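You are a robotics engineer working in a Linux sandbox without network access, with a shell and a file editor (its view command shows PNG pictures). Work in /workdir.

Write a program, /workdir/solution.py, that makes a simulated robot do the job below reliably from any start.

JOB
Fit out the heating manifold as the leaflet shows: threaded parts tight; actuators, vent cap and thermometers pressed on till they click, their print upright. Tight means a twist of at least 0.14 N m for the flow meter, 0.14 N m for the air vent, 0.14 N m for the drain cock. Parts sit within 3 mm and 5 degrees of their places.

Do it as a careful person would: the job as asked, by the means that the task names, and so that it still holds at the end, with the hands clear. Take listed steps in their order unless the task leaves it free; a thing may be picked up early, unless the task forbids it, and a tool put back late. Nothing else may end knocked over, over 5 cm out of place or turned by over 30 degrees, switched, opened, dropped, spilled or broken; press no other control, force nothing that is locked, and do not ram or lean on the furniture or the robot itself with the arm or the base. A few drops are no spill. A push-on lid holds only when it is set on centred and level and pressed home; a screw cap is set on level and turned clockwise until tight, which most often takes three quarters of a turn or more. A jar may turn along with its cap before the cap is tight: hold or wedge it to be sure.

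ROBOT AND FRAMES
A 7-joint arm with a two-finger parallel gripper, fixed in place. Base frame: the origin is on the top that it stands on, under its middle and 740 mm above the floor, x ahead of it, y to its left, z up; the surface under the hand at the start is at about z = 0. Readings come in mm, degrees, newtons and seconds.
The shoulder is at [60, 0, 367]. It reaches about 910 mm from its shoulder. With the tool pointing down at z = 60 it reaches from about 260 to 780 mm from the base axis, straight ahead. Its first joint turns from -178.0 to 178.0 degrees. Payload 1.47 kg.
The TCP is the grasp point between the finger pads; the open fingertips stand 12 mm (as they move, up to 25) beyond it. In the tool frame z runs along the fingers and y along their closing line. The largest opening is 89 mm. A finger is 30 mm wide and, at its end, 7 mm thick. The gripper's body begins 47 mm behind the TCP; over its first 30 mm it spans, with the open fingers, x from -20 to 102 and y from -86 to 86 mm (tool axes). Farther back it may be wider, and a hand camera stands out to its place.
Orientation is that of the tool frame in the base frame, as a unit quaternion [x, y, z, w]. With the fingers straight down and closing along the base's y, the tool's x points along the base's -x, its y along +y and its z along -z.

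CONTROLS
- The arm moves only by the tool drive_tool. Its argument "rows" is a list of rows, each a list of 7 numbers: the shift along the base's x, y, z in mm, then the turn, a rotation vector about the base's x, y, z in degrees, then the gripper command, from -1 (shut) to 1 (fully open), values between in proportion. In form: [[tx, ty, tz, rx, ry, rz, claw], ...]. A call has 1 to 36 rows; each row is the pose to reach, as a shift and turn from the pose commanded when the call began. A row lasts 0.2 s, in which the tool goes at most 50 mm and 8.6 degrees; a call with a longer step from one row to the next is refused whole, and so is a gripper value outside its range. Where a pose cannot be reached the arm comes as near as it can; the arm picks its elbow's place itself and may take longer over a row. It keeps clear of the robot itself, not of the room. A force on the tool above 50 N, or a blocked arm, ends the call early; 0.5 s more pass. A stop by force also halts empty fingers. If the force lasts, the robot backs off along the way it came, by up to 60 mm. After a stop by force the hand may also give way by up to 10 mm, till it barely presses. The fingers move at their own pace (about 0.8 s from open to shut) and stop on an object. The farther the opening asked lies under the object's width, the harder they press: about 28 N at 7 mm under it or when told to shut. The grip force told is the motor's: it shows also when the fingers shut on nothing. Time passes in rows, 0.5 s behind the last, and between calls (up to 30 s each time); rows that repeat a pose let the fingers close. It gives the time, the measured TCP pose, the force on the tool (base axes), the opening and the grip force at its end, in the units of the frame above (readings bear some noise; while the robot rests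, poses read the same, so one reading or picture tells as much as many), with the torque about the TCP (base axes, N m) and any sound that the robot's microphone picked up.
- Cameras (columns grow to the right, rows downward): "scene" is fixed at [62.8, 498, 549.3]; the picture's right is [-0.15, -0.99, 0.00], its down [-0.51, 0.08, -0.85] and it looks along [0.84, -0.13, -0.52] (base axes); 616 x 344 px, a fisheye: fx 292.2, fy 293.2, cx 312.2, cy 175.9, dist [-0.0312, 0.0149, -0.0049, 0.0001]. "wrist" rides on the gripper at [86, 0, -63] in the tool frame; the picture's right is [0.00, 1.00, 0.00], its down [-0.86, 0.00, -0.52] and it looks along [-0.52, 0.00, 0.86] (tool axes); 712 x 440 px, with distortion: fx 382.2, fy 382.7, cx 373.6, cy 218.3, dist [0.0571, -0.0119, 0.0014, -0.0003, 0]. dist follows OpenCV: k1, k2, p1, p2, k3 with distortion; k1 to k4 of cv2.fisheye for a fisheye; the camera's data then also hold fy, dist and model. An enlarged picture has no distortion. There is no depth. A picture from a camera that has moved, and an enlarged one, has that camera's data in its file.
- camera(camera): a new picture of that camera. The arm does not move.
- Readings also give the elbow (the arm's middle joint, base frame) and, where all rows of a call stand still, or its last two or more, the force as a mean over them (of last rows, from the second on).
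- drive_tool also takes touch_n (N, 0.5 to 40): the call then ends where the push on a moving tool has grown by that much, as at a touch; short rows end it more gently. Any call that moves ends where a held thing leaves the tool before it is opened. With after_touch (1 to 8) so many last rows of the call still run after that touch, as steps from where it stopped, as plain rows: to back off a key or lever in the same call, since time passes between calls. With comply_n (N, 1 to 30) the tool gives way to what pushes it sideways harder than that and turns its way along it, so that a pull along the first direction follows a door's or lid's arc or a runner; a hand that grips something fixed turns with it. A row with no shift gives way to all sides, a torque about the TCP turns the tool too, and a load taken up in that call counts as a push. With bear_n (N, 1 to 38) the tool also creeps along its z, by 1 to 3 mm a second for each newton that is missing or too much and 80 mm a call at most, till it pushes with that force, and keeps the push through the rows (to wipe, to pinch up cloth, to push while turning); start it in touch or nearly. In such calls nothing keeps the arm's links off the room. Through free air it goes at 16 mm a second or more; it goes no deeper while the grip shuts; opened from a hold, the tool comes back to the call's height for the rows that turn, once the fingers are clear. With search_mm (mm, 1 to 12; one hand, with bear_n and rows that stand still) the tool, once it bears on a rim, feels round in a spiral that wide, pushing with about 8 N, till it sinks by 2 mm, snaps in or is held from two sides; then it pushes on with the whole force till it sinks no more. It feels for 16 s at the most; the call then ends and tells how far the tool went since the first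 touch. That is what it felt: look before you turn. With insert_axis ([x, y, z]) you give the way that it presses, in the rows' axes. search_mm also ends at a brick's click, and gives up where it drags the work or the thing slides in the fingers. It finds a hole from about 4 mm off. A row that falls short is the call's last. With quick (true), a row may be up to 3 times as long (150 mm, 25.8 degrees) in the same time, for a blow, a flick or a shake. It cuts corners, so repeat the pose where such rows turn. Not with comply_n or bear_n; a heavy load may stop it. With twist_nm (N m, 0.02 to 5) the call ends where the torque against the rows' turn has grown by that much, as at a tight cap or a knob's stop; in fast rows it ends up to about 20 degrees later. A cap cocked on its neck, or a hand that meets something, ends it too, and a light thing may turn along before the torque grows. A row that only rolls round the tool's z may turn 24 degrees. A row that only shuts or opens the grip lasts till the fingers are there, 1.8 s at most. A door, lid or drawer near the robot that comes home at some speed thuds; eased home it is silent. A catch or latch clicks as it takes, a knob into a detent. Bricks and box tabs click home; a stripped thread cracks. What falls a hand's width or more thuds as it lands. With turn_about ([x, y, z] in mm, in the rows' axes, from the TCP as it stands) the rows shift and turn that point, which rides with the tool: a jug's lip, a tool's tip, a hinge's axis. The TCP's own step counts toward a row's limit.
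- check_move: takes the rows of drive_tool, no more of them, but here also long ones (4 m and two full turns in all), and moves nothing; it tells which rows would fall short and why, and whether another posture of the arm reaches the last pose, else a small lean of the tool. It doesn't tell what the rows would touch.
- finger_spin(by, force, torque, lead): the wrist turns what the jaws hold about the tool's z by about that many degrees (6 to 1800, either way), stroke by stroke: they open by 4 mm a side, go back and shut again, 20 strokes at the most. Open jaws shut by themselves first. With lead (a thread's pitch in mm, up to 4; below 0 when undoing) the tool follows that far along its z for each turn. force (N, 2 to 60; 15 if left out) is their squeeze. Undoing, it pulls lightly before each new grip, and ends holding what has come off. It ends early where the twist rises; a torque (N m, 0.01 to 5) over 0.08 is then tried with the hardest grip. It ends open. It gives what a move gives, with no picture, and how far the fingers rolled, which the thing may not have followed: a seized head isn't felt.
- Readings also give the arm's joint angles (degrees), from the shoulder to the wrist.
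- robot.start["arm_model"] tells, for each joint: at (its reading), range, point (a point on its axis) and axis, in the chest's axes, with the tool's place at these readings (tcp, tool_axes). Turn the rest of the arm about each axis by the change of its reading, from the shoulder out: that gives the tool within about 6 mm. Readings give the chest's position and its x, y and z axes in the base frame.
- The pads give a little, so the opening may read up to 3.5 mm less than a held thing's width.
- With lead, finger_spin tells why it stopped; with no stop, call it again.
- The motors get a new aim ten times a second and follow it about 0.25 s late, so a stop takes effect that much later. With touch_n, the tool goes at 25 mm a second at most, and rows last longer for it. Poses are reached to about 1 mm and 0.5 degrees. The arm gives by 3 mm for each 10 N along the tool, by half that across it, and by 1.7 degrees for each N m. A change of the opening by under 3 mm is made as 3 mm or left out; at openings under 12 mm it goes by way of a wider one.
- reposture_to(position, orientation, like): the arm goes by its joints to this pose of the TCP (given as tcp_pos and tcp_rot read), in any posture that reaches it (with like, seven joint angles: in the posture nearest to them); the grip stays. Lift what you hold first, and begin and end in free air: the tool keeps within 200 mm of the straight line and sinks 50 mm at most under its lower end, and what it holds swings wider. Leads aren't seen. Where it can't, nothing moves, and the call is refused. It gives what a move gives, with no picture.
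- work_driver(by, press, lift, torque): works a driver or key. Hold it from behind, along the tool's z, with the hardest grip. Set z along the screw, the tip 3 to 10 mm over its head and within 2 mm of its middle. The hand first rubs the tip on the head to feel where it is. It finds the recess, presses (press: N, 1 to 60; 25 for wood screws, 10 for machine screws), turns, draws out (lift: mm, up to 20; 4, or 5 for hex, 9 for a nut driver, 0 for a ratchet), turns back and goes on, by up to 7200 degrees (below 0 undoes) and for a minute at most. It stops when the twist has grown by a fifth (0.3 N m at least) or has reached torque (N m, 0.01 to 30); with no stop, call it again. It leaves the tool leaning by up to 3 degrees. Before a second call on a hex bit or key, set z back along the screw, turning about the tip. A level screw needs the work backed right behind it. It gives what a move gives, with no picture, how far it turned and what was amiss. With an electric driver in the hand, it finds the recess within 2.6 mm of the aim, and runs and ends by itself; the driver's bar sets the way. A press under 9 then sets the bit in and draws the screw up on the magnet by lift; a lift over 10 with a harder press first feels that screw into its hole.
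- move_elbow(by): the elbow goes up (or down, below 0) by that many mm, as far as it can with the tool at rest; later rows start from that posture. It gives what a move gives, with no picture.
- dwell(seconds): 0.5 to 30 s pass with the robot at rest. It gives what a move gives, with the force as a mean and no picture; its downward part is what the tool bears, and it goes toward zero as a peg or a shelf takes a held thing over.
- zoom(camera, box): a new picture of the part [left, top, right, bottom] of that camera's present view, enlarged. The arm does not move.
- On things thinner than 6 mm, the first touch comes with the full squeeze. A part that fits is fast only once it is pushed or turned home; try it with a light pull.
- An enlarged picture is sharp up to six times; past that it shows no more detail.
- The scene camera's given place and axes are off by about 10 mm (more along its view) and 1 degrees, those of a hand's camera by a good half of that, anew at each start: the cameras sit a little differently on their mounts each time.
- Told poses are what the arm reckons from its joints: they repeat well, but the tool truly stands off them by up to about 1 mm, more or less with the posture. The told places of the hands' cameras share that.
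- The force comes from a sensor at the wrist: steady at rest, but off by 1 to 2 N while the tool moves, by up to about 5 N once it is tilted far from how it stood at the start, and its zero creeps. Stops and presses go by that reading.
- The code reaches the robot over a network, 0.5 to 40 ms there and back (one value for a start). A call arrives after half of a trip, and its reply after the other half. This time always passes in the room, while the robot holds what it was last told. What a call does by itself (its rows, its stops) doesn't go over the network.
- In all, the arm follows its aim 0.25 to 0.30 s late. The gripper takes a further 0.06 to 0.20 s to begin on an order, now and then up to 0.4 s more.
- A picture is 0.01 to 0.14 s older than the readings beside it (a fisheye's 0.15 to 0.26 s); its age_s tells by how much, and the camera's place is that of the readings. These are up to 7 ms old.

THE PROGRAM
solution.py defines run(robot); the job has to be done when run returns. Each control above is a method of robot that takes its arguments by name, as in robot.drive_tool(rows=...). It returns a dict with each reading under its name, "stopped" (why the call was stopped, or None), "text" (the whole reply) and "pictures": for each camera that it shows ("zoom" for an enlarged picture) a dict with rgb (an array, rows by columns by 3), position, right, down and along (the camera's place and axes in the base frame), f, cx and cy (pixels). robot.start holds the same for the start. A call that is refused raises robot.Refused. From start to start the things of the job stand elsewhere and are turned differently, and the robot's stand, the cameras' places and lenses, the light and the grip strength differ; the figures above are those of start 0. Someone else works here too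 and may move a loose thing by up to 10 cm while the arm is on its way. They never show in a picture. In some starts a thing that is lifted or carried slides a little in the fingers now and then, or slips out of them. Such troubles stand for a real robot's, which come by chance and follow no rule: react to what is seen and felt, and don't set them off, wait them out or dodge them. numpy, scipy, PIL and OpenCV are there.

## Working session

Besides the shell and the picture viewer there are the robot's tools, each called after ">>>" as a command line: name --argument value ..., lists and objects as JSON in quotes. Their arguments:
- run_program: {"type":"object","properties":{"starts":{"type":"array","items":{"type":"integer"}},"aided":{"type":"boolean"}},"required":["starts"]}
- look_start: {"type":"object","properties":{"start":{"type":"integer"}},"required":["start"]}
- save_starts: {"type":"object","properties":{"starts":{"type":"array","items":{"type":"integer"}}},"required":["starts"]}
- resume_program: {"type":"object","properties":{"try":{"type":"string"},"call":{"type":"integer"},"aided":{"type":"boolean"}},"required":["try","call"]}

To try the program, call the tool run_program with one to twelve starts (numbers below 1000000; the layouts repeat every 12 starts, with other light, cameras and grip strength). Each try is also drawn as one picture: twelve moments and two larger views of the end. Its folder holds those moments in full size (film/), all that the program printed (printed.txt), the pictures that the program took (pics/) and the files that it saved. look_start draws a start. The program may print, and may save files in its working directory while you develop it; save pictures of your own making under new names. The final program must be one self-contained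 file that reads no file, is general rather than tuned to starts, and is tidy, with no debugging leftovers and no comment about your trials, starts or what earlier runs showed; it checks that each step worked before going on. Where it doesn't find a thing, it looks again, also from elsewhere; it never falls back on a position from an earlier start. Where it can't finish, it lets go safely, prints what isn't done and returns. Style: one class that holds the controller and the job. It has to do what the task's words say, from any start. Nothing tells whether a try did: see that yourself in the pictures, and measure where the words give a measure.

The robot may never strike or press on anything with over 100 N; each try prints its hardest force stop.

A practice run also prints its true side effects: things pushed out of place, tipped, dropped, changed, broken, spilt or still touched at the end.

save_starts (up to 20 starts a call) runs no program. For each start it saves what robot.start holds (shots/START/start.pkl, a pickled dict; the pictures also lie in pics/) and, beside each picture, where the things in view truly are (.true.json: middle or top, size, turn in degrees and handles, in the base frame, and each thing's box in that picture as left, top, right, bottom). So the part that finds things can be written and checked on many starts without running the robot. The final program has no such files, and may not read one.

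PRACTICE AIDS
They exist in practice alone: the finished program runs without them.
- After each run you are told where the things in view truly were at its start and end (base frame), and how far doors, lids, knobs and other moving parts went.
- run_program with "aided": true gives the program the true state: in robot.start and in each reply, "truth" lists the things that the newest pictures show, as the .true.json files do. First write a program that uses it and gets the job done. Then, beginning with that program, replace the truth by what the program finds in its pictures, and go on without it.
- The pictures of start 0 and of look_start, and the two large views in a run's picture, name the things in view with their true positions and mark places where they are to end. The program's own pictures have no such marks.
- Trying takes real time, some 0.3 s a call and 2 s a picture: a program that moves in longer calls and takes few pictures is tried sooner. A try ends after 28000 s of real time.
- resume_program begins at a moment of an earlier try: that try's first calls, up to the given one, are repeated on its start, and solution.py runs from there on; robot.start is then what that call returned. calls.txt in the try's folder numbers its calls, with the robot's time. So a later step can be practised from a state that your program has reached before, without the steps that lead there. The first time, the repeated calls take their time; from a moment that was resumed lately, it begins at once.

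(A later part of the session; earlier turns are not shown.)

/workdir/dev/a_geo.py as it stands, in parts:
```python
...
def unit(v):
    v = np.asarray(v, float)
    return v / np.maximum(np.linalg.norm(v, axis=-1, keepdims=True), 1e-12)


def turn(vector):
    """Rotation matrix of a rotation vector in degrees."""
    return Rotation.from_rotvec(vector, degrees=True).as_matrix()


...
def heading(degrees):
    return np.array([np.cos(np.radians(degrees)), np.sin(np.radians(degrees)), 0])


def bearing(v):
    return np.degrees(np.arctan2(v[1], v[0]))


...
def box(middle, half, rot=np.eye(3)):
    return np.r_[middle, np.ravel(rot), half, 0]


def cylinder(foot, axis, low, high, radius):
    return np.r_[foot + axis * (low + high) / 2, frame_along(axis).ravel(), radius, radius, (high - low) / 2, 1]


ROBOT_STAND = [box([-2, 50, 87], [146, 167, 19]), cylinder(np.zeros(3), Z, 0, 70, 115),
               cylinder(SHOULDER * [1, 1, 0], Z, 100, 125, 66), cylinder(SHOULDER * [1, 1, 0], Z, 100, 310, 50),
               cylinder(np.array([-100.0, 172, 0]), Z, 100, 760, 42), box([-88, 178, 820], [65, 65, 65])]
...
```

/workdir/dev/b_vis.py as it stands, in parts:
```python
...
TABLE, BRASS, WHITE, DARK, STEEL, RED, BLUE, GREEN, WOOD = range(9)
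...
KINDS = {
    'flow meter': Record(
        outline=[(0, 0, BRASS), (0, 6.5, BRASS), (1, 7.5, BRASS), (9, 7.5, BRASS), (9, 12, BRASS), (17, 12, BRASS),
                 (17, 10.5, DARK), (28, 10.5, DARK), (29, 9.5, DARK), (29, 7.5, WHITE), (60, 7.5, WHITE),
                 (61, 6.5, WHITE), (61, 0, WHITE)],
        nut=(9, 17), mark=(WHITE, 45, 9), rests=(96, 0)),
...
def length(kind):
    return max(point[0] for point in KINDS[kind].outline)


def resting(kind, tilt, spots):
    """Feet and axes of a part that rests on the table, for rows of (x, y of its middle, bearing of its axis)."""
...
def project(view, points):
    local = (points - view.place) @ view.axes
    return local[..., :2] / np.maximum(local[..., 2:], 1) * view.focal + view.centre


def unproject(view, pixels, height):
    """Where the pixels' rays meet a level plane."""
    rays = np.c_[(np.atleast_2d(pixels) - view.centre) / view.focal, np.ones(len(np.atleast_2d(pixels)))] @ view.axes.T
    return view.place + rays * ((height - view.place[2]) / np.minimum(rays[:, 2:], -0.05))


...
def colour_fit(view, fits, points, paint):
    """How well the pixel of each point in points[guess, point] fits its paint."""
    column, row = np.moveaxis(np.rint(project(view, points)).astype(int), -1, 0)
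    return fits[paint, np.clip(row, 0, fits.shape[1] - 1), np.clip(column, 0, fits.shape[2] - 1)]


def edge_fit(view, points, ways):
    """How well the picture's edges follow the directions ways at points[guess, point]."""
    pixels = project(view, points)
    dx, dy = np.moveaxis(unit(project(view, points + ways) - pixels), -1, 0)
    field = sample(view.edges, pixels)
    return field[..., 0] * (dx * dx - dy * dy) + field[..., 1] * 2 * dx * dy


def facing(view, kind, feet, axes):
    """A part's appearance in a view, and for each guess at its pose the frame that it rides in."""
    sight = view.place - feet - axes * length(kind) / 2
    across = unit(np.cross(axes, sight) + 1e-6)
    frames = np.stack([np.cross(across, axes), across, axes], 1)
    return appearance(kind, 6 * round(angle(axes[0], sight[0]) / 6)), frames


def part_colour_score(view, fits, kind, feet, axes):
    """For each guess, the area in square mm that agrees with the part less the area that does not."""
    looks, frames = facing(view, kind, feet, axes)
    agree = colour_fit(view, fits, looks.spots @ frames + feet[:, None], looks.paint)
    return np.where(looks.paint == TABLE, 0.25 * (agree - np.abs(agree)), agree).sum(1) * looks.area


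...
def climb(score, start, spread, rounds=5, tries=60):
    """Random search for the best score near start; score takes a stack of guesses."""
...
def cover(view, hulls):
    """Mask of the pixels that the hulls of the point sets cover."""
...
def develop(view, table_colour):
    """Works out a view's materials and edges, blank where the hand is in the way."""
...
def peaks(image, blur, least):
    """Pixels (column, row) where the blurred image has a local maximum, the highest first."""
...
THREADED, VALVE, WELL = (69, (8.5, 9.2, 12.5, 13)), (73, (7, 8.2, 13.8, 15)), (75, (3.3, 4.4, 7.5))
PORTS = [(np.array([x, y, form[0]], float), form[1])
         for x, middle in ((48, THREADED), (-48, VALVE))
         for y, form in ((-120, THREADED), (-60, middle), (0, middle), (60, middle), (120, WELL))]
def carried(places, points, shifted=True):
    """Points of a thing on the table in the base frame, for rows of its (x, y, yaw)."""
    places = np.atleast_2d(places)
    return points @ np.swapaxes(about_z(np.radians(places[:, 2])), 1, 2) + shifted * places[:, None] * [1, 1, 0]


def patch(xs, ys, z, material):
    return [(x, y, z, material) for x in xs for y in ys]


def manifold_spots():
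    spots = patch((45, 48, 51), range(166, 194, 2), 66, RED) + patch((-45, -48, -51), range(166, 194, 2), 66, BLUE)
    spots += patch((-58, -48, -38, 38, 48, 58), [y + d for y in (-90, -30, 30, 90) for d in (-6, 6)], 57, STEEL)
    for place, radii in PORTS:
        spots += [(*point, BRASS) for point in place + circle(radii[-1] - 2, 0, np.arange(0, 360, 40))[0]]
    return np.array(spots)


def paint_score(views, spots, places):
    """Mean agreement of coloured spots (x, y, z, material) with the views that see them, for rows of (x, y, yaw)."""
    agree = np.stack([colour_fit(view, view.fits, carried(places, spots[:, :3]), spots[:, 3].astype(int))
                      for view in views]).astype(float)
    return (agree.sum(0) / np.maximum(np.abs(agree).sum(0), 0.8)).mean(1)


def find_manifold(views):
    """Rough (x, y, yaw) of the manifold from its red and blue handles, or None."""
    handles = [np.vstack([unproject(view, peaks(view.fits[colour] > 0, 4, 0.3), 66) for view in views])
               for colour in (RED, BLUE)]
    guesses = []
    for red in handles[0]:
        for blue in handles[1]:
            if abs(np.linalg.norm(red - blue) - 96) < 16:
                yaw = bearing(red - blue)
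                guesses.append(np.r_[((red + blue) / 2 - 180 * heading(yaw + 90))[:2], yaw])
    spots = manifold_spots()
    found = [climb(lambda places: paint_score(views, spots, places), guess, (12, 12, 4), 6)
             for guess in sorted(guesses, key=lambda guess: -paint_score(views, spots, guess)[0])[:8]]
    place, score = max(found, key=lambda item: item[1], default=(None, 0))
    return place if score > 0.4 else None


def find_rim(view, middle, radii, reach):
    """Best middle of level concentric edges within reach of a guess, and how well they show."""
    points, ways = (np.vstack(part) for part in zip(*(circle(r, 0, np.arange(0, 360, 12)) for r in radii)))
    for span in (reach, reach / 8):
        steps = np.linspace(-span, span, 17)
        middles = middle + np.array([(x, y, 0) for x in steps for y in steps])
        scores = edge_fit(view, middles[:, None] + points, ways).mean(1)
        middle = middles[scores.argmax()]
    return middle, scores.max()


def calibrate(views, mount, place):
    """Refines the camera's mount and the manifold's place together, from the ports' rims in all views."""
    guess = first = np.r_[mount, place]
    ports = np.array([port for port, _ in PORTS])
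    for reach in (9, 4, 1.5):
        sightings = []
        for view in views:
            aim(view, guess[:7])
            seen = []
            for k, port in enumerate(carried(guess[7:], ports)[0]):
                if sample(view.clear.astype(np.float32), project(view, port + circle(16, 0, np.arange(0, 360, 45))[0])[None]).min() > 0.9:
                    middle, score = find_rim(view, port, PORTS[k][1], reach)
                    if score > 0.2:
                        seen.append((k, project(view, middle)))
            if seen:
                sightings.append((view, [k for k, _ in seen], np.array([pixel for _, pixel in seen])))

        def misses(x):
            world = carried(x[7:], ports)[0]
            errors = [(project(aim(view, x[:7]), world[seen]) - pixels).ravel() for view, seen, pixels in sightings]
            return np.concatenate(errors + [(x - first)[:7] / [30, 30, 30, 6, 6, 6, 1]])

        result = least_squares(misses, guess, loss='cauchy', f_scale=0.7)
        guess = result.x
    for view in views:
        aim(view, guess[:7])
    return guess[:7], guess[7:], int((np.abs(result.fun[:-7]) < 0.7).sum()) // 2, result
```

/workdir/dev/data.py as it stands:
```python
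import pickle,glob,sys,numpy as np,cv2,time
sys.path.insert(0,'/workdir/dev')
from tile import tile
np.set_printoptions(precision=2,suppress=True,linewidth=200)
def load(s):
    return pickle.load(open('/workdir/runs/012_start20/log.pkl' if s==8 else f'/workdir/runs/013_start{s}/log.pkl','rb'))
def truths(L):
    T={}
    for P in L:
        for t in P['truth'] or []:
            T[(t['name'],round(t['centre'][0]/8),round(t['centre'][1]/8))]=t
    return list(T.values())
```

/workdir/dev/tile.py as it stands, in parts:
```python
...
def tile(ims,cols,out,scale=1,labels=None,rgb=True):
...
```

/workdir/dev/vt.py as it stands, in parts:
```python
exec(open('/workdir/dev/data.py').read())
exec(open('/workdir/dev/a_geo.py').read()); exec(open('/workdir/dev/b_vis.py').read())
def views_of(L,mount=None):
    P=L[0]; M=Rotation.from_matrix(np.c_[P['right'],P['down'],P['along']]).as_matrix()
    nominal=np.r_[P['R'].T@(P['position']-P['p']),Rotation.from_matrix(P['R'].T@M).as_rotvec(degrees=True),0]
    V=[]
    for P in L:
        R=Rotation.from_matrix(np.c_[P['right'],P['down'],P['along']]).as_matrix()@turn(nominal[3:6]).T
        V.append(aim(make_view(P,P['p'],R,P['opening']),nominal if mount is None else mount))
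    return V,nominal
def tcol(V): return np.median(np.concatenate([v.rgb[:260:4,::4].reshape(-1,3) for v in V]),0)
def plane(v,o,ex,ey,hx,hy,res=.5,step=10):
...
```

View /workdir/v/a.png

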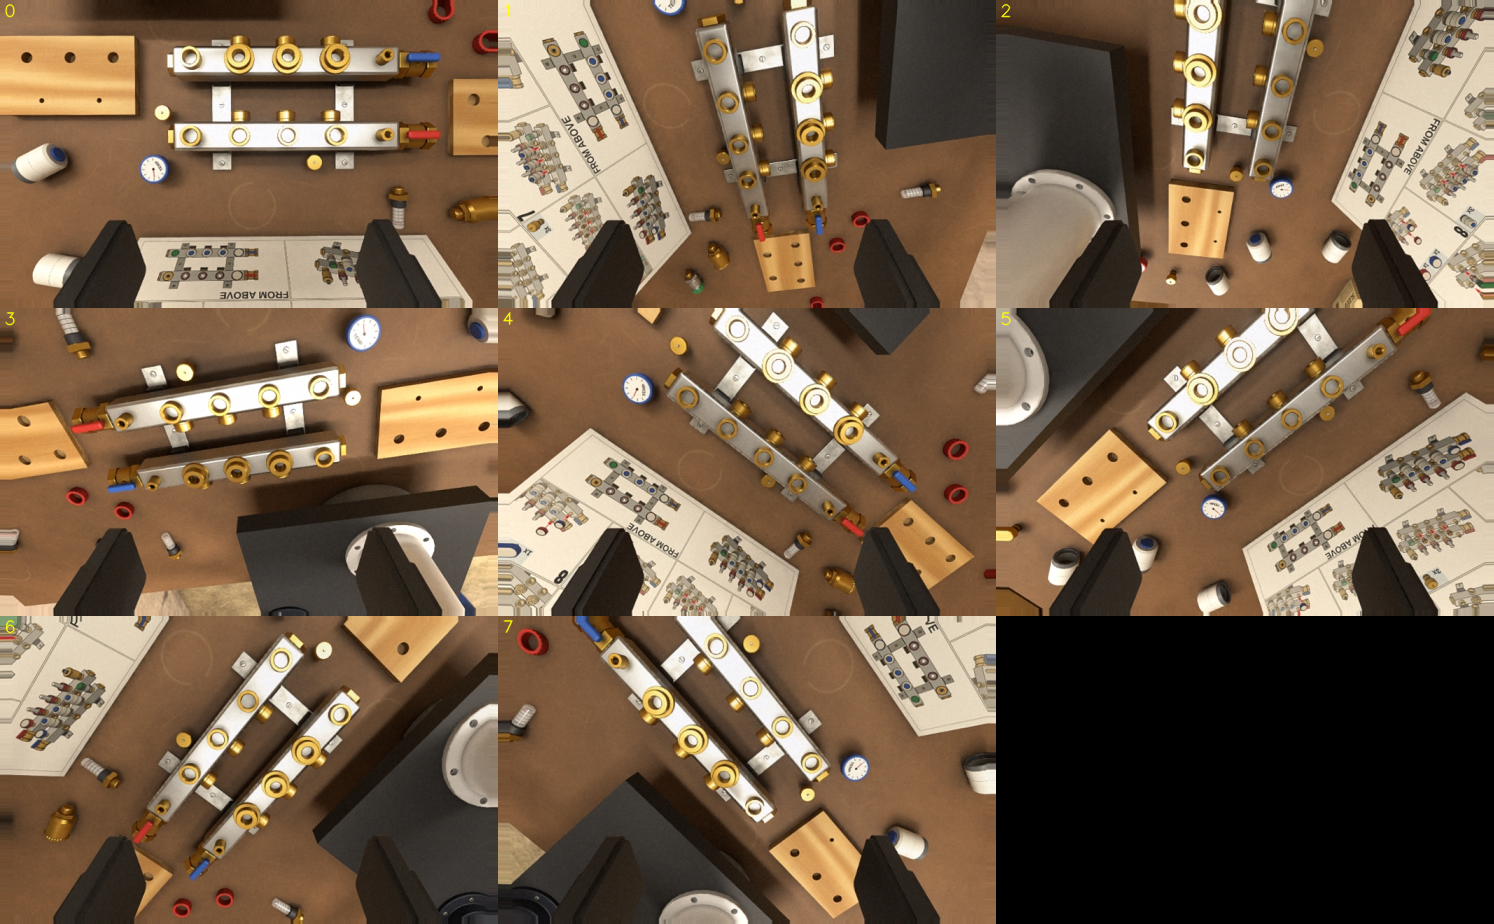

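```bash
cd /workdir && cat > dev/t.py <<'E'
exec(open('/workdir/dev/vt.py').read())
W,pl=pickle.load(open('/tmp/W.pkl','rb'))
o=np.array([*pl[:2],0]); ex=heading(pl[2]); ey=heading(pl[2]+90)
A=[plane(W[0],o+Z*57,ey,-ex,215,110,.3)]
A+=[plane(W[3],o+ex*66+Z*40,ey,Z,215,50,.3)]
im=np.vstack(A); cv2.imwrite('v/a.png',im[:,:,::-1])
# triangulate handles
for c in (RED,BLUE):
    for z in (60,65,70,75,80):
        P=[]
        for v in W:
            g=project(v,o+ex*(48 if c==RED else -48)+ey*175+Z*70)
            m=(v.fits[c]>0); ys,xs=np.nonzero(m); k=np.hypot(xs-g[0],ys-g[1])<35
            if k.sum()>250: P.append(unproject(v,[xs[k].mean(),ys[k].mean()],z)[0]-o)
        print(c,z,len(P),np.mean(P,0),np.std(P,0))
E
python3 dev/t.py
```

```text
5 60 5 [ 46.9  173.34  60.  ] [1.31 1.26 0.  ]
5 65 5 [ 46.59 169.56  65.  ] [0.28 1.   0.  ]
5 70 5 [ 46.28 165.79  70.  ] [1.08 1.61 0.  ]
5 75 5 [ 45.97 162.01  75.  ] [2.24 2.53 0.  ]
5 80 5 [ 45.67 158.23  80.  ] [3.4  3.53 0.  ]
6 60 5 [-52.03 171.92  60.  ] [1.43 2.71 0.  ]
6 65 5 [-50.39 168.48  65.  ] [0.53 2.23 0.  ]
6 70 5 [-48.74 165.03  70.  ] [0.73 1.79 0.  ]
6 75 5 [-47.09 161.59  75.  ] [1.69 1.4  0.  ]
6 80 5 [-45.45 158.14  80.  ] [2.68 1.15 0.  ]
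```

View /workdir/v/a.png

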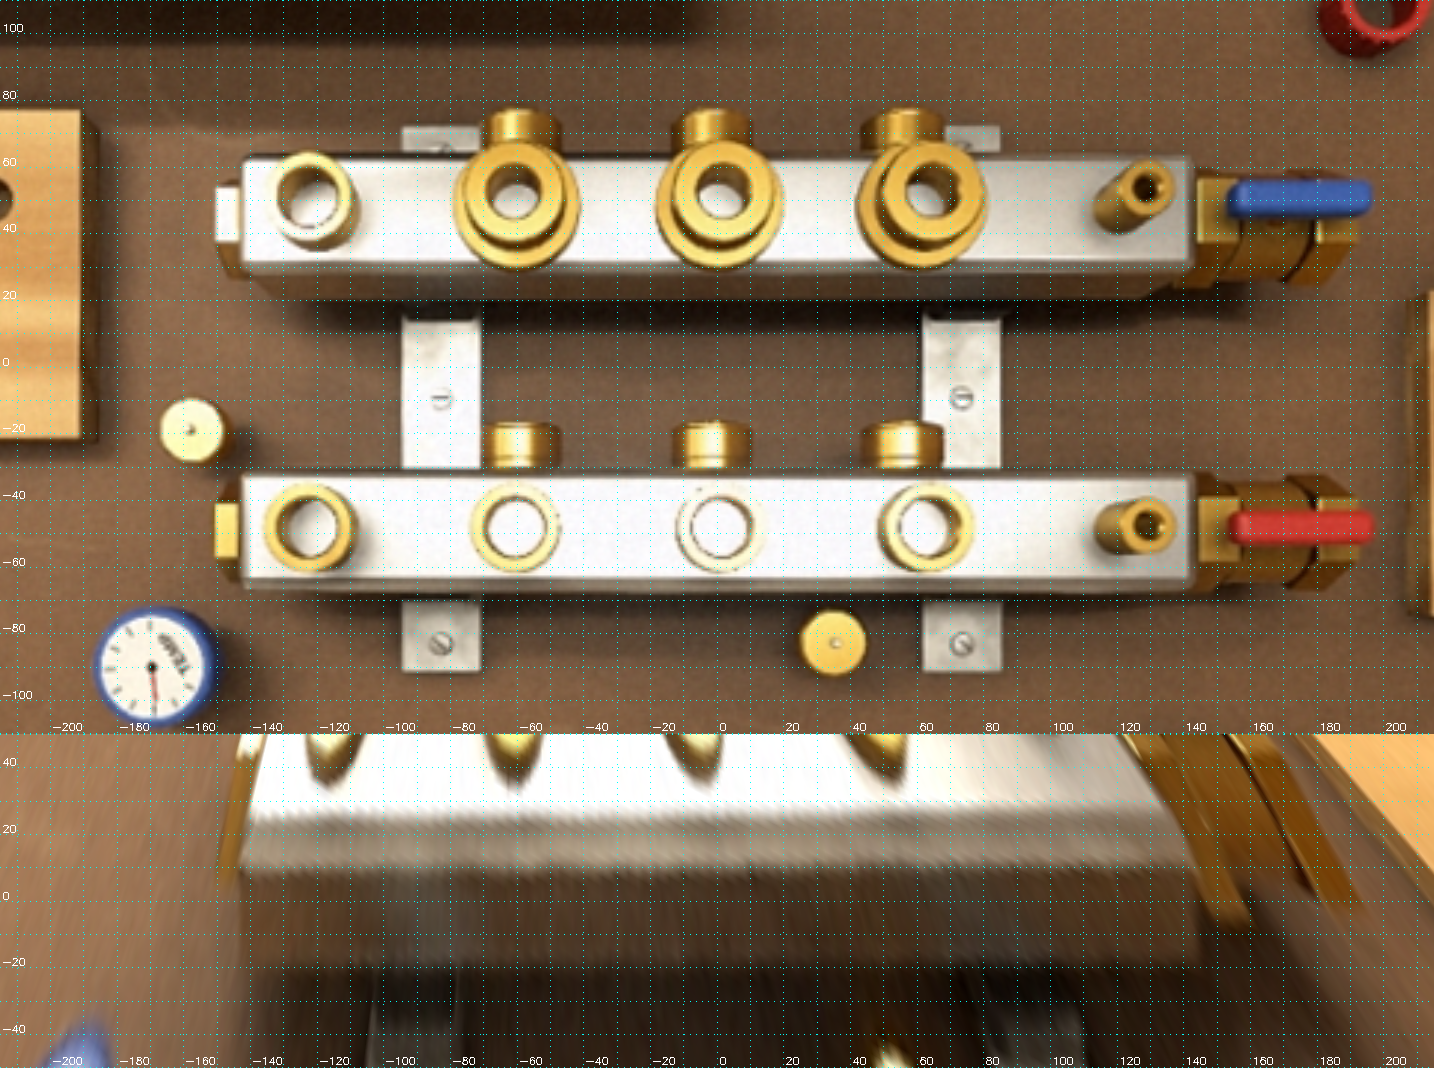

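```bash
cd /workdir && python3 - <<'E'
s=open('dev/b_vis.py').read()
s=s.replace("patch((45, 48, 51), range(166, 194, 2), 66, RED) + patch((-45, -48, -51), range(166, 194, 2), 66, BLUE)","patch((45, 48, 51), range(152, 188, 3), 67, RED) + patch((-45, -48, -51), range(152, 188, 3), 67, BLUE)")
a=s.index("def paint_score"); b=s.index("def find_rim")
s=s[:a]+'''def paint_score(views, spots, places):
    """Mean agreement of coloured spots (x, y, z, material) with the views that see them, for rows of (x, y, yaw)."""
    agree = np.stack([colour_fit(view, view.fits, carried(places, spots[:, :3]), spots[:, 3].astype(int))
                      for view in views]).astype(float)
    return (agree.sum(0) / np.maximum(np.abs(agree).sum(0), 0.8)).mean(1)


def line_score(views, lines, places):
    """Mean agreement of straight edges, given by their ends, with the views, for rows of (x, y, yaw)."""
    points = np.vstack([np.linspace(a, b, 30) for a, b in lines])
    ways = np.repeat([unit(np.subtract(b, a)) for a, b in lines], 30, 0)
    return sum(edge_fit(view, carried(places, points), carried(places, ways, False)).mean(1) for view in views)


def find_manifold(view):
    """Rough (x, y, yaw) of the manifold from its red and blue handles, or None."""
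    spots, found = manifold_spots(), [(None, 0.45)]
    reds, blues = (unproject(view, peaks(view.fits[colour] > 0, 5, 0.25), 67) for colour in (RED, BLUE))
    for red in reds:
        for blue in blues:
            if abs(np.linalg.norm(red - blue) - 96) < 14:
                yaw = bearing(red - blue)
                guess = np.r_[((red + blue) / 2 - 169 * heading(yaw + 90))[:2], yaw]
                found.append(climb(lambda places: paint_score([view], spots, places), guess, (10, 10, 3), 6, 150))
    return max(found, key=lambda item: item[1])[0]


def find_leaflet(views, manifold):
    """(x, y, yaw) of the leaflet, which stands like a tent behind the manifold, or None."""
    face = [(-96.5 * (1 - share), y, 265 * share, WHITE) for share in (0.02, 0.1, 0.25, 0.5) for y in range(-204, 205, 24)]
    spots = np.array(face + patch((-103, -115), range(-200, 201, 20), 0, TABLE)
                     + patch((-95, -85, -75), (-235, -218, 218, 235), 0, TABLE))
    lines = [((-96.5, -210, 0), (-96.5, 210, 0))] + [((-96.5, y, 0), (0, y, 265)) for y in (-210, 210)]
    guess = manifold + 300 * heading(manifold[2])
    place, score = climb(lambda places: paint_score(views, spots, places), guess, (50, 60, 10), 7, 300)
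    return climb(lambda places: line_score(views, lines, places), place, (4, 6, 1), 5, 200)[0] if score > 0.4 else None


def find_holders(views, manifold):
    """(x, y, yaw) of the wooden boards on the table."""
    spots = np.array(patch((-48, -24, 0, 24, 48), range(-82, 83, 18), 14, WOOD)
                     + patch((-66, 66), range(-80, 81, 16), 0, TABLE) + patch(range(-48, 49, 16), (-101, 101), 0, TABLE))
    rim = [(-55, -90, 14), (55, -90, 14), (55, 90, 14), (-55, 90, 14)]
    lines = list(zip(rim, rim[1:] + rim[:1]))
    cells = carried(manifold, np.mgrid[-370:370:10, -590:590:10, 14:15].reshape(3, -1).T)
    wood = np.max([colour_fit(view, view.fits, cells, WOOD) - np.maximum(colour_fit(view, view.fits, cells, WHITE), 0)
                   for view in views], 0).reshape(74, 118)
    found = []
    for column, row in peaks(wood > 0, 4, 0.5)[:5].astype(int):
        guesses = np.array([[*cells[0, row * 118 + column, :2], yaw] for yaw in range(0, 180, 15)])
        place, score = climb(lambda places: paint_score(views, spots, places),
                             guesses[paint_score(views, spots, guesses).argmax()], (14, 14, 7), 6, 100)
        if score > 0.45:
            found.append(climb(lambda places: line_score(views, lines, places), place, (3, 3, 1.5), 5, 120)[0])
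    return found


def placed(place, solids):
    """Solids given in the frame (x, y, yaw) of a thing on the table, in the base frame."""
    rot = turn(Z * place[2])
    return [np.r_[rot @ s[:3] + place * [1, 1, 0], (rot @ s[3:12].reshape(3, 3)).ravel(), s[12:]] for s in solids]


def manifold_solids(place):
    solids = [box([0, y, 2], [96, 14, 2.5]) for y in (-90, 90)]
    for x in (48, -48):
        solids += [box([x, 22, 29], [18.5, 175, 29]), box([x, 169, 64], [6, 22, 7])]
        solids += [cylinder(np.array([x, y, 38.0]), -X, 0, 34, 12.5) for y in (-60, 0, 60)]
    solids += [cylinder(port, Z, -20, 0, radii[-1]) for port, radii in PORTS]
    solids += [cylinder(port, Z, -20, -9, 19) for port, radii in PORTS if radii == VALVE[1]]
    return placed(place, solids)


def leaflet_solids(place):
    faces = [box([side * 48, 0, 132], [4, 212, 143], turn(Y * -20 * side)) for side in (1, -1)]
    return placed(place, faces + [box([0, 0, 70], [40, 210, 70])])


def holder_solid(place):
    return placed(place, [box([0, 0, 8], [56, 91, 8])])[0]


def part_solids(part):
    """Cylinders round a part, the corners of its hexagon included."""
    outline, nut = KINDS[part.kind].outline, KINDS[part.kind].nut
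    steps = [(h0, h1, max(r0, r1)) for (h0, r0, _), (h1, r1, _) in zip(outline, outline[1:]) if h1 > h0]
    bands = []
    for low, high, radius in steps:
        radius *= 1.15 if (low, high) == nut else 1
        if bands and abs(bands[-1][2] - radius) < 1.1:
            bands[-1] = (bands[-1][0], high, max(radius, bands[-1][2]))
        else:
            bands.append((low, high, radius))
    return [cylinder(part.foot, part.axis, *band) for band in bands]


def middle(part):
    return part.foot + part.axis * length(part.kind) / 2


def overlap(a, b):
    """Whether two sightings are too close to be different parts."""
    ends = [part.foot + part.axis * np.linspace(5, length(part.kind) - 5, 5)[:, None] for part in (a, b)]
    widths = [max(point[1] for point in KINDS[part.kind].outline) for part in (a, b)]
    return np.linalg.norm((ends[0][:, None] - ends[1])[..., :2], axis=-1).min() < max(max(widths), 0.6 * sum(widths))


def sighting(view, fits, kind, foot, axis):
    """A part at a pose, with how much of it the view shows and how well."""
    looks, frames = facing(view, kind, foot[None], axis[None])
    agree = colour_fit(view, fits, looks.spots @ frames + foot, looks.paint)[0].astype(float)
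    body, shown = looks.paint != TABLE, agree != 0
    groups = [agree[(looks.paint == paint) & shown] for paint in set(looks.paint[body])]
    match = [group.mean() for group in groups if len(group) > 0.08 * body.sum()] or [-1]
    halo = agree[~body & shown]
    return Record(kind=kind, foot=foot, axis=axis, shown=shown[body].mean(), match=np.mean(match),
                  apart=halo.mean() if len(halo) else 0, score=part_colour_score(view, fits, kind, foot[None], axis[None])[0])


def find_parts(view, fits, kinds):
    """Parts resting on the table that fit the view's colours; overlapping sightings are all told."""
    found = []
    scale = view.focal[0] * -view.axes[2, 2] ** 0.5 / -view.place[2] if view.axes[2, 2] > 0 else view.focal[0] / view.place[2]
    nudges = np.array([(x, y, 0) for x in (-5, 0, 5) for y in (-5, 0, 5)])
    for kind in kinds:
        material, height, radius = KINDS[kind].mark
        for pixel in peaks(fits[material] > 0, 0.5 * radius * scale, 0.16)[:12]:
            for tilt in KINDS[kind].rests:
                def score(spots):
                    return part_colour_score(view, fits, kind, *resting(kind, tilt, spots))

                guesses = []
                for way in range(0, 360, 30) if tilt % 180 else [0]:
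                    feet, axes = resting(kind, tilt, np.array([[0.0, 0, way]]))
                    mark = feet[0] + axes[0] * height
                    spots = np.r_[(unproject(view, pixel, mark[2])[0] - mark)[:2], way] + nudges
                    scores = score(spots)
                    guesses.append((scores.max(), spots[scores.argmax()]))
                best, spot = max(guesses, key=lambda guess: guess[0])
                if best > -60:
                    spot = climb(score, spot, (3, 3, 10 * bool(tilt % 180)), 4, 40)[0]
                    feet, axes = resting(kind, tilt, spot[None])
                    part = sighting(view, fits, kind, feet[0], axes[0])
                    part.tilt, part.spot = tilt, spot
                    if part.match > 0.1 and part.shown > 0.45 and part.score > 30:
                        found.append(part)
    return found


'''+s[b:]
s=s.replace("scale = view.focal[0] * -view.axes[2, 2] ** 0.5 / -view.place[2] if view.axes[2, 2] > 0 else view.focal[0] / view.place[2]","scale = view.focal[0] * max(-view.axes[2, 2], 0.5) / view.place[2]")
s=s.replace("for reach in (9, 4, 1.5):","for reach in (14, 5, 2):")
open('dev/b_vis.py','w').write(s)
E
cat > dev/t.py <<'E'
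exec(open('/workdir/dev/vt.py').read())
out={}
for s in range(12):
    L=load(s); V,m=views_of(L); T=tcol(V[-6:]); t0=time.time()
    for v in V: develop(v,T)
    F=[find_manifold(v) for v in V]; pl=next((f for f in F if f is not None),None)
    if pl is None: print(s,'none'); continue
    m2,pl2,n,r=calibrate(V,m,pl); t1=time.time()
    lf=find_leaflet(V,pl2); H=find_holders(V,pl2)
    rel=lambda p: None if p is None else np.r_[(turn(-Z*pl2[2])@((p-pl2)*[1,1,0]))[:2],(p[2]-pl2[2]+90)%180-90].round(0)
    print(s,''.join('-' if f is None else 'x' if np.abs(f-pl2).max()<20 else 'W' for f in F),pl2,n,len(r.fun)//2-3,rel(lf),[rel(h) for h in H],round(time.time()-t1,1))
    for t in truths(L):
        if t['name']=='leaflet': print('    leaf err',(lf[:2]-t['centre'][:2]).round(),round(lf[2]),t['yaw'])
        if 'holder' in t['name']: print('    holder err',min(np.linalg.norm(h[:2]-t['centre'][:2]) for h in H).round(1))
    out[s]=(m2,pl2,T,lf,H)
pickle.dump(out,open('dev/cal.pkl','wb'))
E
python3 dev/t.py
```

```text
0 --x------xxx-- [400.12  23.74 -44.91] 43 60 [297. -10.  -0.] [array([ -41., -300.,   -0.]), array([ 20., 335.,  -0.])] 0.6
    holder err 0.5
1 ----xx---xx--x [ 258.63 -117.46  -44.94] 60 75 [274.  42.  -0.] [array([-296., -500.,   28.]), array([ -45., -296.,   -7.]), array([ 20., 335.,   0.])] 0.7
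    leaf err [-1. -0.] -45 -135.0
    holder err 0.9
2 x--------xxx-- [265.5  200.17   0.11] 44 59 [297.   2.   2.] [array([ -41., -300.,   -0.]), array([ 20., 335.,   0.])] 0.6
    holder err 1.5
    leaf err [2. 0.] 2 -88.0
3 xx------xxx--- [265.81 100.41   0.09] 52 64 [309.  44.  -0.] [array([ -40., -300.,   -0.]), array([ 20., 335.,  -0.])] 0.6
    holder err 0.9
    leaf err [ 1. -0.] 0 -90.0
4 x--------xxx-- [266.34 200.76   0.07] 44 58 [292.  -8.   5.] [array([ -41., -301.,   -0.]), array([ 20., 335.,   0.])] 0.6
5 -----x---xxx-x [400.35  24.78 -44.88] 48 62 [288. -62.  -2.] [array([ -41., -300.,   -0.]), array([ 20., 335.,   0.])] 0.6
    holder err 0.6
    leaf err [ 2. -2.] -47 -137.0
    holder err 1.4
6 x-------xxxx-- [265.65 149.81   0.1 ] 50 65 [294. -53.   0.] [array([ -41., -300.,   -0.]), array([ 20., 334.,   0.])] 0.7
7 xx------xxx--- [265.89 100.01  -0.01] 48 67 [294. -40.  -1.] [array([ -40., -301.,   -0.]), array([ 20., 335.,   0.])] 0.6
    holder err 0.3
    leaf err [2. 1.] -1 -91.0
    holder err 0.6
8 x-------xxxx-- [216.16 150.21   0.04] 55 68 [293.  -1.  -0.] [array([ -41., -300.,    0.]), array([ 20., 335.,  -0.]), array([-439., -563.,  -89.])] 0.7
    leaf err [ 1. -1.] 0 -90.0
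9 x--------xxx-- [265.11 199.59   0.09] 48 60 [ 277. -104.    1.] [array([ -41., -299.,   -0.]), array([ 20., 334.,  -0.])] 0.6
    leaf err [-0. -2.] 1 -89.0
    holder err 1.0
    holder err 1.8
10 xx------xxx--- [265.52 100.79   0.09] 54 66 [278. -11.   1.] [array([ -41., -300.,   -0.]), array([ 20., 335.,  -0.])] 0.6
    holder err 1.0
11 x--------xxx-- [265.95 200.03   0.15] 47 62 [290.   1.  -0.] [array([ -41., -300.,   -0.]), array([ 21., 335.,  -0.])] 0.6
```

```bash
cd /workdir && cat >> dev/vt.py <<'E'
NAME={'valve actuator':'actuator'}
def scene(s):
    L=load(s); m,pl,T,lf,H=pickle.load(open('/workdir/dev/cal.pkl','rb'))[s]; V,_=views_of(L,m)
    for v in V: develop(v,T)
    TR=[dict(t,name=NAME.get(t['name'],t['name'])) for t in truths(L)]; TR=[t for t in TR if t['name'] in KINDS]
    return L,V,pl,lf,H,TR
def rel(pl,p): return turn(-Z*pl[2])@(np.array(p,float)-pl*[1,1,0])
E
cat > dev/t.py <<'E'
exec(open('/workdir/dev/vt.py').read())
R=[];allp=[]
for s in range(12):
    L,V,pl,lf,H,TR=scene(s); t0=time.time()
    S=ROBOT_STAND+manifold_solids(pl)+leaflet_solids(lf)+[holder_solid(h) for h in H]
    top=carried(pl,np.array([[x,y,0] for x in(-370,410) for y in (-600,600)]))[0]
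    seen={}
    for iv,v in enumerate(V):
        fits=v.fits*(cover(v,[top])&~cover(v,map(corners,S)))
        C=sorted(find_parts(v,fits,KINDS),key=lambda p:-p.score); K=[]
        for c in C:
            if not any(overlap(c,k) for k in K): K.append(c)
        for k in K:
            t=min(TR,key=lambda t:np.linalg.norm(middle(k)-t['centre'])); d=np.linalg.norm((middle(k)-t['centre'])[:2])
            ok=d<8 and t['name']==k.kind and abs(t['tilt']-k.tilt)<10
            R.append((s,iv,k.kind,k.tilt,ok,d,t['name'],k.match,k.shown,k.apart,k.score,middle(k)))
            if ok: seen.setdefault(id(t),[]).append(iv)
    print(s,round(time.time()-t0,1),'missed',[(t['name'],rel(pl,t['centre']).round().tolist()) for t in TR if id(t) not in seen],'not in survey',[(t['name'],rel(pl,t['centre']).round().tolist()) for t in TR if id(t) in seen and min(seen[id(t)])>=8])
    allp+=[rel(pl,t['centre']) for t in TR]
pickle.dump(R,open('/tmp/R.pkl','wb')); allp=np.array(allp); print(allp.min(0),allp.max(0))
for k in KINDS:
    g=[r for r in R if r[2]==k and r[4]]; b=[r for r in R if r[2]==k and not r[4]]
    print(k,len(g),'err',np.percentile([r[5] for r in g],[50,90]),'match',np.percentile([r[7] for r in g],[5,25,50]),'apart',np.percentile([r[9] for r in g],[5,50]),'| false',len(b),np.sort([r[7] for r in b])[::-1][:5])
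E
python3 dev/t.py
```

```text
0 6.0 missed [('blue thermometer', [85.0, -383.0, 15.0]), ('red thermometer', [-7.0, 12.0, 15.0])] not in survey [('vent cap', [-134.0, 108.0, 7.0])]
1 5.0 missed [('red thermometer', [61.0, -299.0, 15.0]), ('blue thermometer', [-108.0, -433.0, 15.0])] not in survey [('vent cap', [88.0, 180.0, 7.0])]
2 5.6 missed [('red thermometer', [102.0, -29.0, 15.0]), ('blue thermometer', [-38.0, -450.0, 15.0]), ('vent cap', [0.0, 456.0, 7.0])] not in survey [('lock ring', [-232.0, 183.0, 7.0]), ('valve insert', [187.0, -395.0, 15.0])]
3 5.5 missed [('blue thermometer', [126.0, -458.0, 15.0]), ('vent cap', [225.0, 304.0, 7.0]), ('red thermometer', [-78.0, -495.0, 15.0])] not in survey []
4 5.4 missed [('blue thermometer', [68.0, -207.0, 15.0]), ('vent cap', [153.0, 467.0, 7.0])] not in survey [('red thermometer', [110.0, -83.0, 15.0])]
5 5.1 missed [('red thermometer', [-62.0, -453.0, 15.0]), ('blue thermometer', [77.0, -401.0, 15.0]), ('vent cap', [-155.0, 338.0, 7.0])] not in survey []
6 5.2 missed [('red thermometer', [67.0, -253.0, 15.0]), ('blue thermometer', [-238.0, -342.0, 15.0]), ('vent cap', [-44.0, 470.0, 7.0])] not in survey []
7 4.0 missed [('red thermometer', [117.0, -382.0, 15.0]), ('blue thermometer', [141.0, -284.0, 15.0]), ('vent cap', [-109.0, 471.0, 7.0])] not in survey [('valve insert', [-16.0, -424.0, 15.0]), ('flow meter', [-262.0, 237.0, 11.0])]
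8 5.2 missed [('red thermometer', [109.0, -30.0, 15.0]), ('blue thermometer', [64.0, -402.0, 15.0])] not in survey [('drain cock', [-249.0, 262.0, 14.0])]
9 3.9 missed [('red thermometer', [69.0, -214.0, 15.0]), ('blue thermometer', [52.0, -319.0, 15.0]), ('vent cap', [19.0, 527.0, 7.0])] not in survey [('flow meter', [-257.0, 208.0, 11.0])]
10 4.9 missed [('red thermometer', [139.0, -278.0, 15.0]), ('blue thermometer', [56.0, -404.0, 15.0])] not in survey [('lock ring', [-230.0, 316.0, 7.0])]
11 5.5 missed [('red thermometer', [-158.0, -428.0, 15.0]), ('blue thermometer', [91.0, -180.0, 15.0]), ('vent cap', [-206.0, 314.0, 7.0])] not in survey [('flow meter', [-235.0, 178.0, 11.0])]
[-296.83 -497.49    7.  ] [267.16 540.18  27.  ]
flow meter 150 err [1.35 3.04] match [0.34 0.47 0.53] apart [0.94 0.99] | false 32 [0.96 0.96 0.95 0.95 0.93]
drain cock 40 err [2.2  4.48] match [0.4  0.44 0.51] apart [0.89 0.98] | false 9 [0.75 0.58 0.39 0.32 0.26]
air vent 45 err [1.42 2.66] match [0.51 0.65 0.78] apart [0.57 0.97] | false 101 [0.89 0.81 0.79 0.65 0.64]
actuator 203 err [1.87 4.09] match [0.18 0.25 0.35] apart [0.66 0.98] | false 29 [0.96 0.83 0.81 0.74 0.72]
valve insert 132 err [1.62 3.08] match [0.27 0.68 0.8 ] apart [0.95 0.99] | false 165 [0.88 0.87 0.84 0.83 0.82]
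lock ring 123 err [1.88 3.97] match [0.74 0.92 0.97] apart [0.82 0.95] | false 7 [0.98 0.65 0.64 0.51 0.23]
vent cap 8 err [1.26 2.06] match [0.17 0.19 0.22] apart [0.97 1.  ] | false 190 [0.93 0.93 0.93 0.92 0.91]
red thermometer 1 err [1.26 1.26] match [0.69 0.69 0.69] apart [0.98 0.98] | false 50 [0.55 0.53 0.52 0.51 0.51]Traceback (most recent call last):
  File "/workdir/dev/t.py", line 23, in <module>
    print(k,len(g),'err',np.percentile([r[5] for r in g],[50,90]),'match',np.percentile([r[7] for r in g],[5,25,50]),'apart',np.percentile([r[9] for r in g],[5,50]),'| false',len(b),np.sort([r[7] for r in b])[::-1][:5])
                         ~~~~~~~~~~~~~^^^^^^^^^^^^^^^^^^^^^^^^^^^
    return _quantile_unchecked(
        a, q, axis, out, overwrite_input, method, keepdims, weights)
    return _ureduce(a,
                    func=_quantile_ureduce_func,
    ...<5 lines>...
                    overwrite_input=overwrite_input,
                    method=method)
    r = func(a, **kwargs)
    result = _quantile(arr,
                       quantiles=q,
    ...<2 lines>...
                       out=out,
                       weights=wgt)
    slices_having_nans = np.isnan(arr[-1, ...])
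                                  ~~~^^^^^^^^^
IndexError: index -1 is out of bounds for axis 0 with size 0
```

```bash
cd /workdir && cat > dev/t2.py <<'E'
exec(open('/workdir/dev/vt.py').read())
from collections import defaultdict
D=defaultdict(list); crops=defaultdict(list)
for s in range(12):
    L,V,pl,lf,H,TR=scene(s); T=pickle.load(open('/workdir/dev/cal.pkl','rb'))[s][2]
    S=ROBOT_STAND+manifold_solids(pl)+leaflet_solids(lf)+[holder_solid(h) for h in H]
    for v in V:
        fits=v.fits*(~cover(v,map(corners,S)))
        logs = np.log(cv2.GaussianBlur(v.rgb.astype(np.float32), (0, 0), 0.7) / np.float32(T) + 0.08)
        F=np.dstack([logs[...,1],logs[...,0]-logs[...,1],logs[...,1]-logs[...,2]])
        for t in TR:
            k=t['name']; tilt=t['tilt']; u=project(v,np.array(t['centre']))
            if not(20<u[0]<690 and 20<u[1]<420) or fits[0,int(u[1]),int(u[0])]==0: continue
            sc=lambda sp: part_colour_score(v,fits,k,*resting(k,tilt,sp))
            g=max(([*t['centre'][:2],w] for w in (range(0,360,20) if tilt else [0])),key=lambda g:sc(np.array([g],float))[0])
            sp=climb(sc,g,(1,1,8*bool(tilt)),4,30)[0]; f,a=resting(k,tilt,sp[None]); looks,fr=facing(v,k,f,a)
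            px=np.rint(project(v,looks.spots@fr+f)[0]).astype(int).clip(0,[711,439])
            ok=fits[0,px[:,1],px[:,0]]!=0
            for m in set(looks.paint): D[k,m].append(F[px[:,1],px[:,0]][ok&(looks.paint==m)])
            if k in('vent cap','blue thermometer','drain cock'): crops[k].append(v.rgb[int(u[1])-20:int(u[1])+20,int(u[0])-20:int(u[0])+20])
N='TABLE BRASS WHITE DARK STEEL RED BLUE GREEN'.split()
for (k,m),x in sorted(D.items(),key=lambda i:i[0][1]):
    x=np.vstack(x)
    if len(x)>100 and (m or k in('vent cap','actuator')): print(f'{N[m]:6}{k:17}',*[np.percentile(c,[10,25,50,75,90]) for c in x.T])
tile(crops['vent cap'][:36]+crops['blue thermometer'][:12]+crops['drain cock'][:12],12,'v/a.png',3,['']*60)
E
python3 dev/t2.py
```

```text
TABLE vent cap          [-0.32 -0.2  -0.12 -0.04  0.05] [-0.02 -0.01  0.    0.02  0.03] [-0.05 -0.03 -0.01  0.02  0.03]
TABLE actuator          [-0.53 -0.27 -0.05  0.08  0.17] [-0.06 -0.04 -0.02  0.01  0.03] [-0.09 -0.07 -0.04  0.    0.04]
BRASS valve insert      [-0.62 -0.19  0.14  0.64  0.86] [-0.26 -0.14  0.01  0.09  0.24] [-0.17  0.2   0.41  0.56  0.8 ]
BRASS flow meter        [-0.72 -0.51 -0.22  0.15  0.53] [-0.1   0.    0.09  0.17  0.23] [0.16 0.35 0.51 0.71 0.95]
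BRASS drain cock        [-0.66 -0.44 -0.17  0.18  0.66] [-0.16 -0.04  0.05  0.13  0.19] [-0.    0.19  0.38  0.56  0.73]
BRASS air vent          [-0.65 -0.42 -0.15  0.19  0.58] [-0.1   0.    0.1   0.16  0.22] [0.18 0.37 0.57 0.73 0.9 ]
WHITE flow meter        [0.26 0.36 0.47 0.58 0.66] [-0.24 -0.23 -0.21 -0.17 -0.14] [-0.28 -0.27 -0.25 -0.23 -0.21]
WHITE red thermometer   [0.66 0.76 0.85 0.92 0.96] [-0.29 -0.28 -0.26 -0.23 -0.15] [-0.37 -0.34 -0.31 -0.27 -0.26]
WHITE actuator          [0.3  0.58 0.78 0.89 0.94] [-0.29 -0.27 -0.25 -0.21 -0.16] [-0.34 -0.29 -0.25 -0.22 -0.17]
WHITE blue thermometer  [0.69 0.76 0.86 0.93 0.97] [-0.31 -0.3  -0.28 -0.27 -0.25] [-0.4  -0.37 -0.33 -0.29 -0.26]
DARK  flow meter        [-0.89 -0.69 -0.49 -0.27 -0.07] [-0.21 -0.19 -0.13 -0.05  0.01] [-0.28 -0.25 -0.21 -0.09  0.03]
DARK  vent cap          [-1.22 -0.85 -0.51 -0.36 -0.21] [-0.21 -0.18 -0.1  -0.01  0.05] [-0.25 -0.23 -0.16 -0.02  0.07]
DARK  actuator          [-0.77 -0.46 -0.09  0.13  0.31] [-0.25 -0.23 -0.18 -0.1  -0.05] [-0.29 -0.27 -0.22 -0.14 -0.07]
STEEL valve insert      [0.02 0.16 0.42 0.74 0.85] [-0.27 -0.21 -0.08 -0.03  0.01] [-0.21  0.04  0.15  0.27  0.38]
STEEL drain cock        [-0.41 -0.2   0.12  0.45  0.81] [-0.27 -0.22 -0.15 -0.05  0.  ] [-0.29 -0.23 -0.16 -0.06  0.03]
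RED   lock ring         [-1.35 -1.   -0.53 -0.29 -0.14] [0.43 0.53 0.68 0.84 1.01] [-0.19 -0.16 -0.1   0.03  0.15]
RED   red thermometer   [-0.94 -0.65 -0.19  0.15  0.46] [0.04 0.21 0.4  0.61 0.81] [-0.26 -0.21 -0.12 -0.    0.08]
BLUE  actuator          [-0.73 -0.51 -0.23  0.15  0.41] [-0.54 -0.47 -0.38 -0.28 -0.21] [-0.83 -0.76 -0.69 -0.55 -0.4 ]
BLUE  blue thermometer  [-0.68 -0.39  0.04  0.3   0.53] [-0.47 -0.39 -0.32 -0.26 -0.16] [-0.78 -0.7  -0.59 -0.5  -0.41]
GREEN drain cock        [-0.46 -0.12  0.19  0.34  0.46] [-0.92 -0.85 -0.75 -0.63 -0.47] [0.1  0.16 0.22 0.28 0.36]
```

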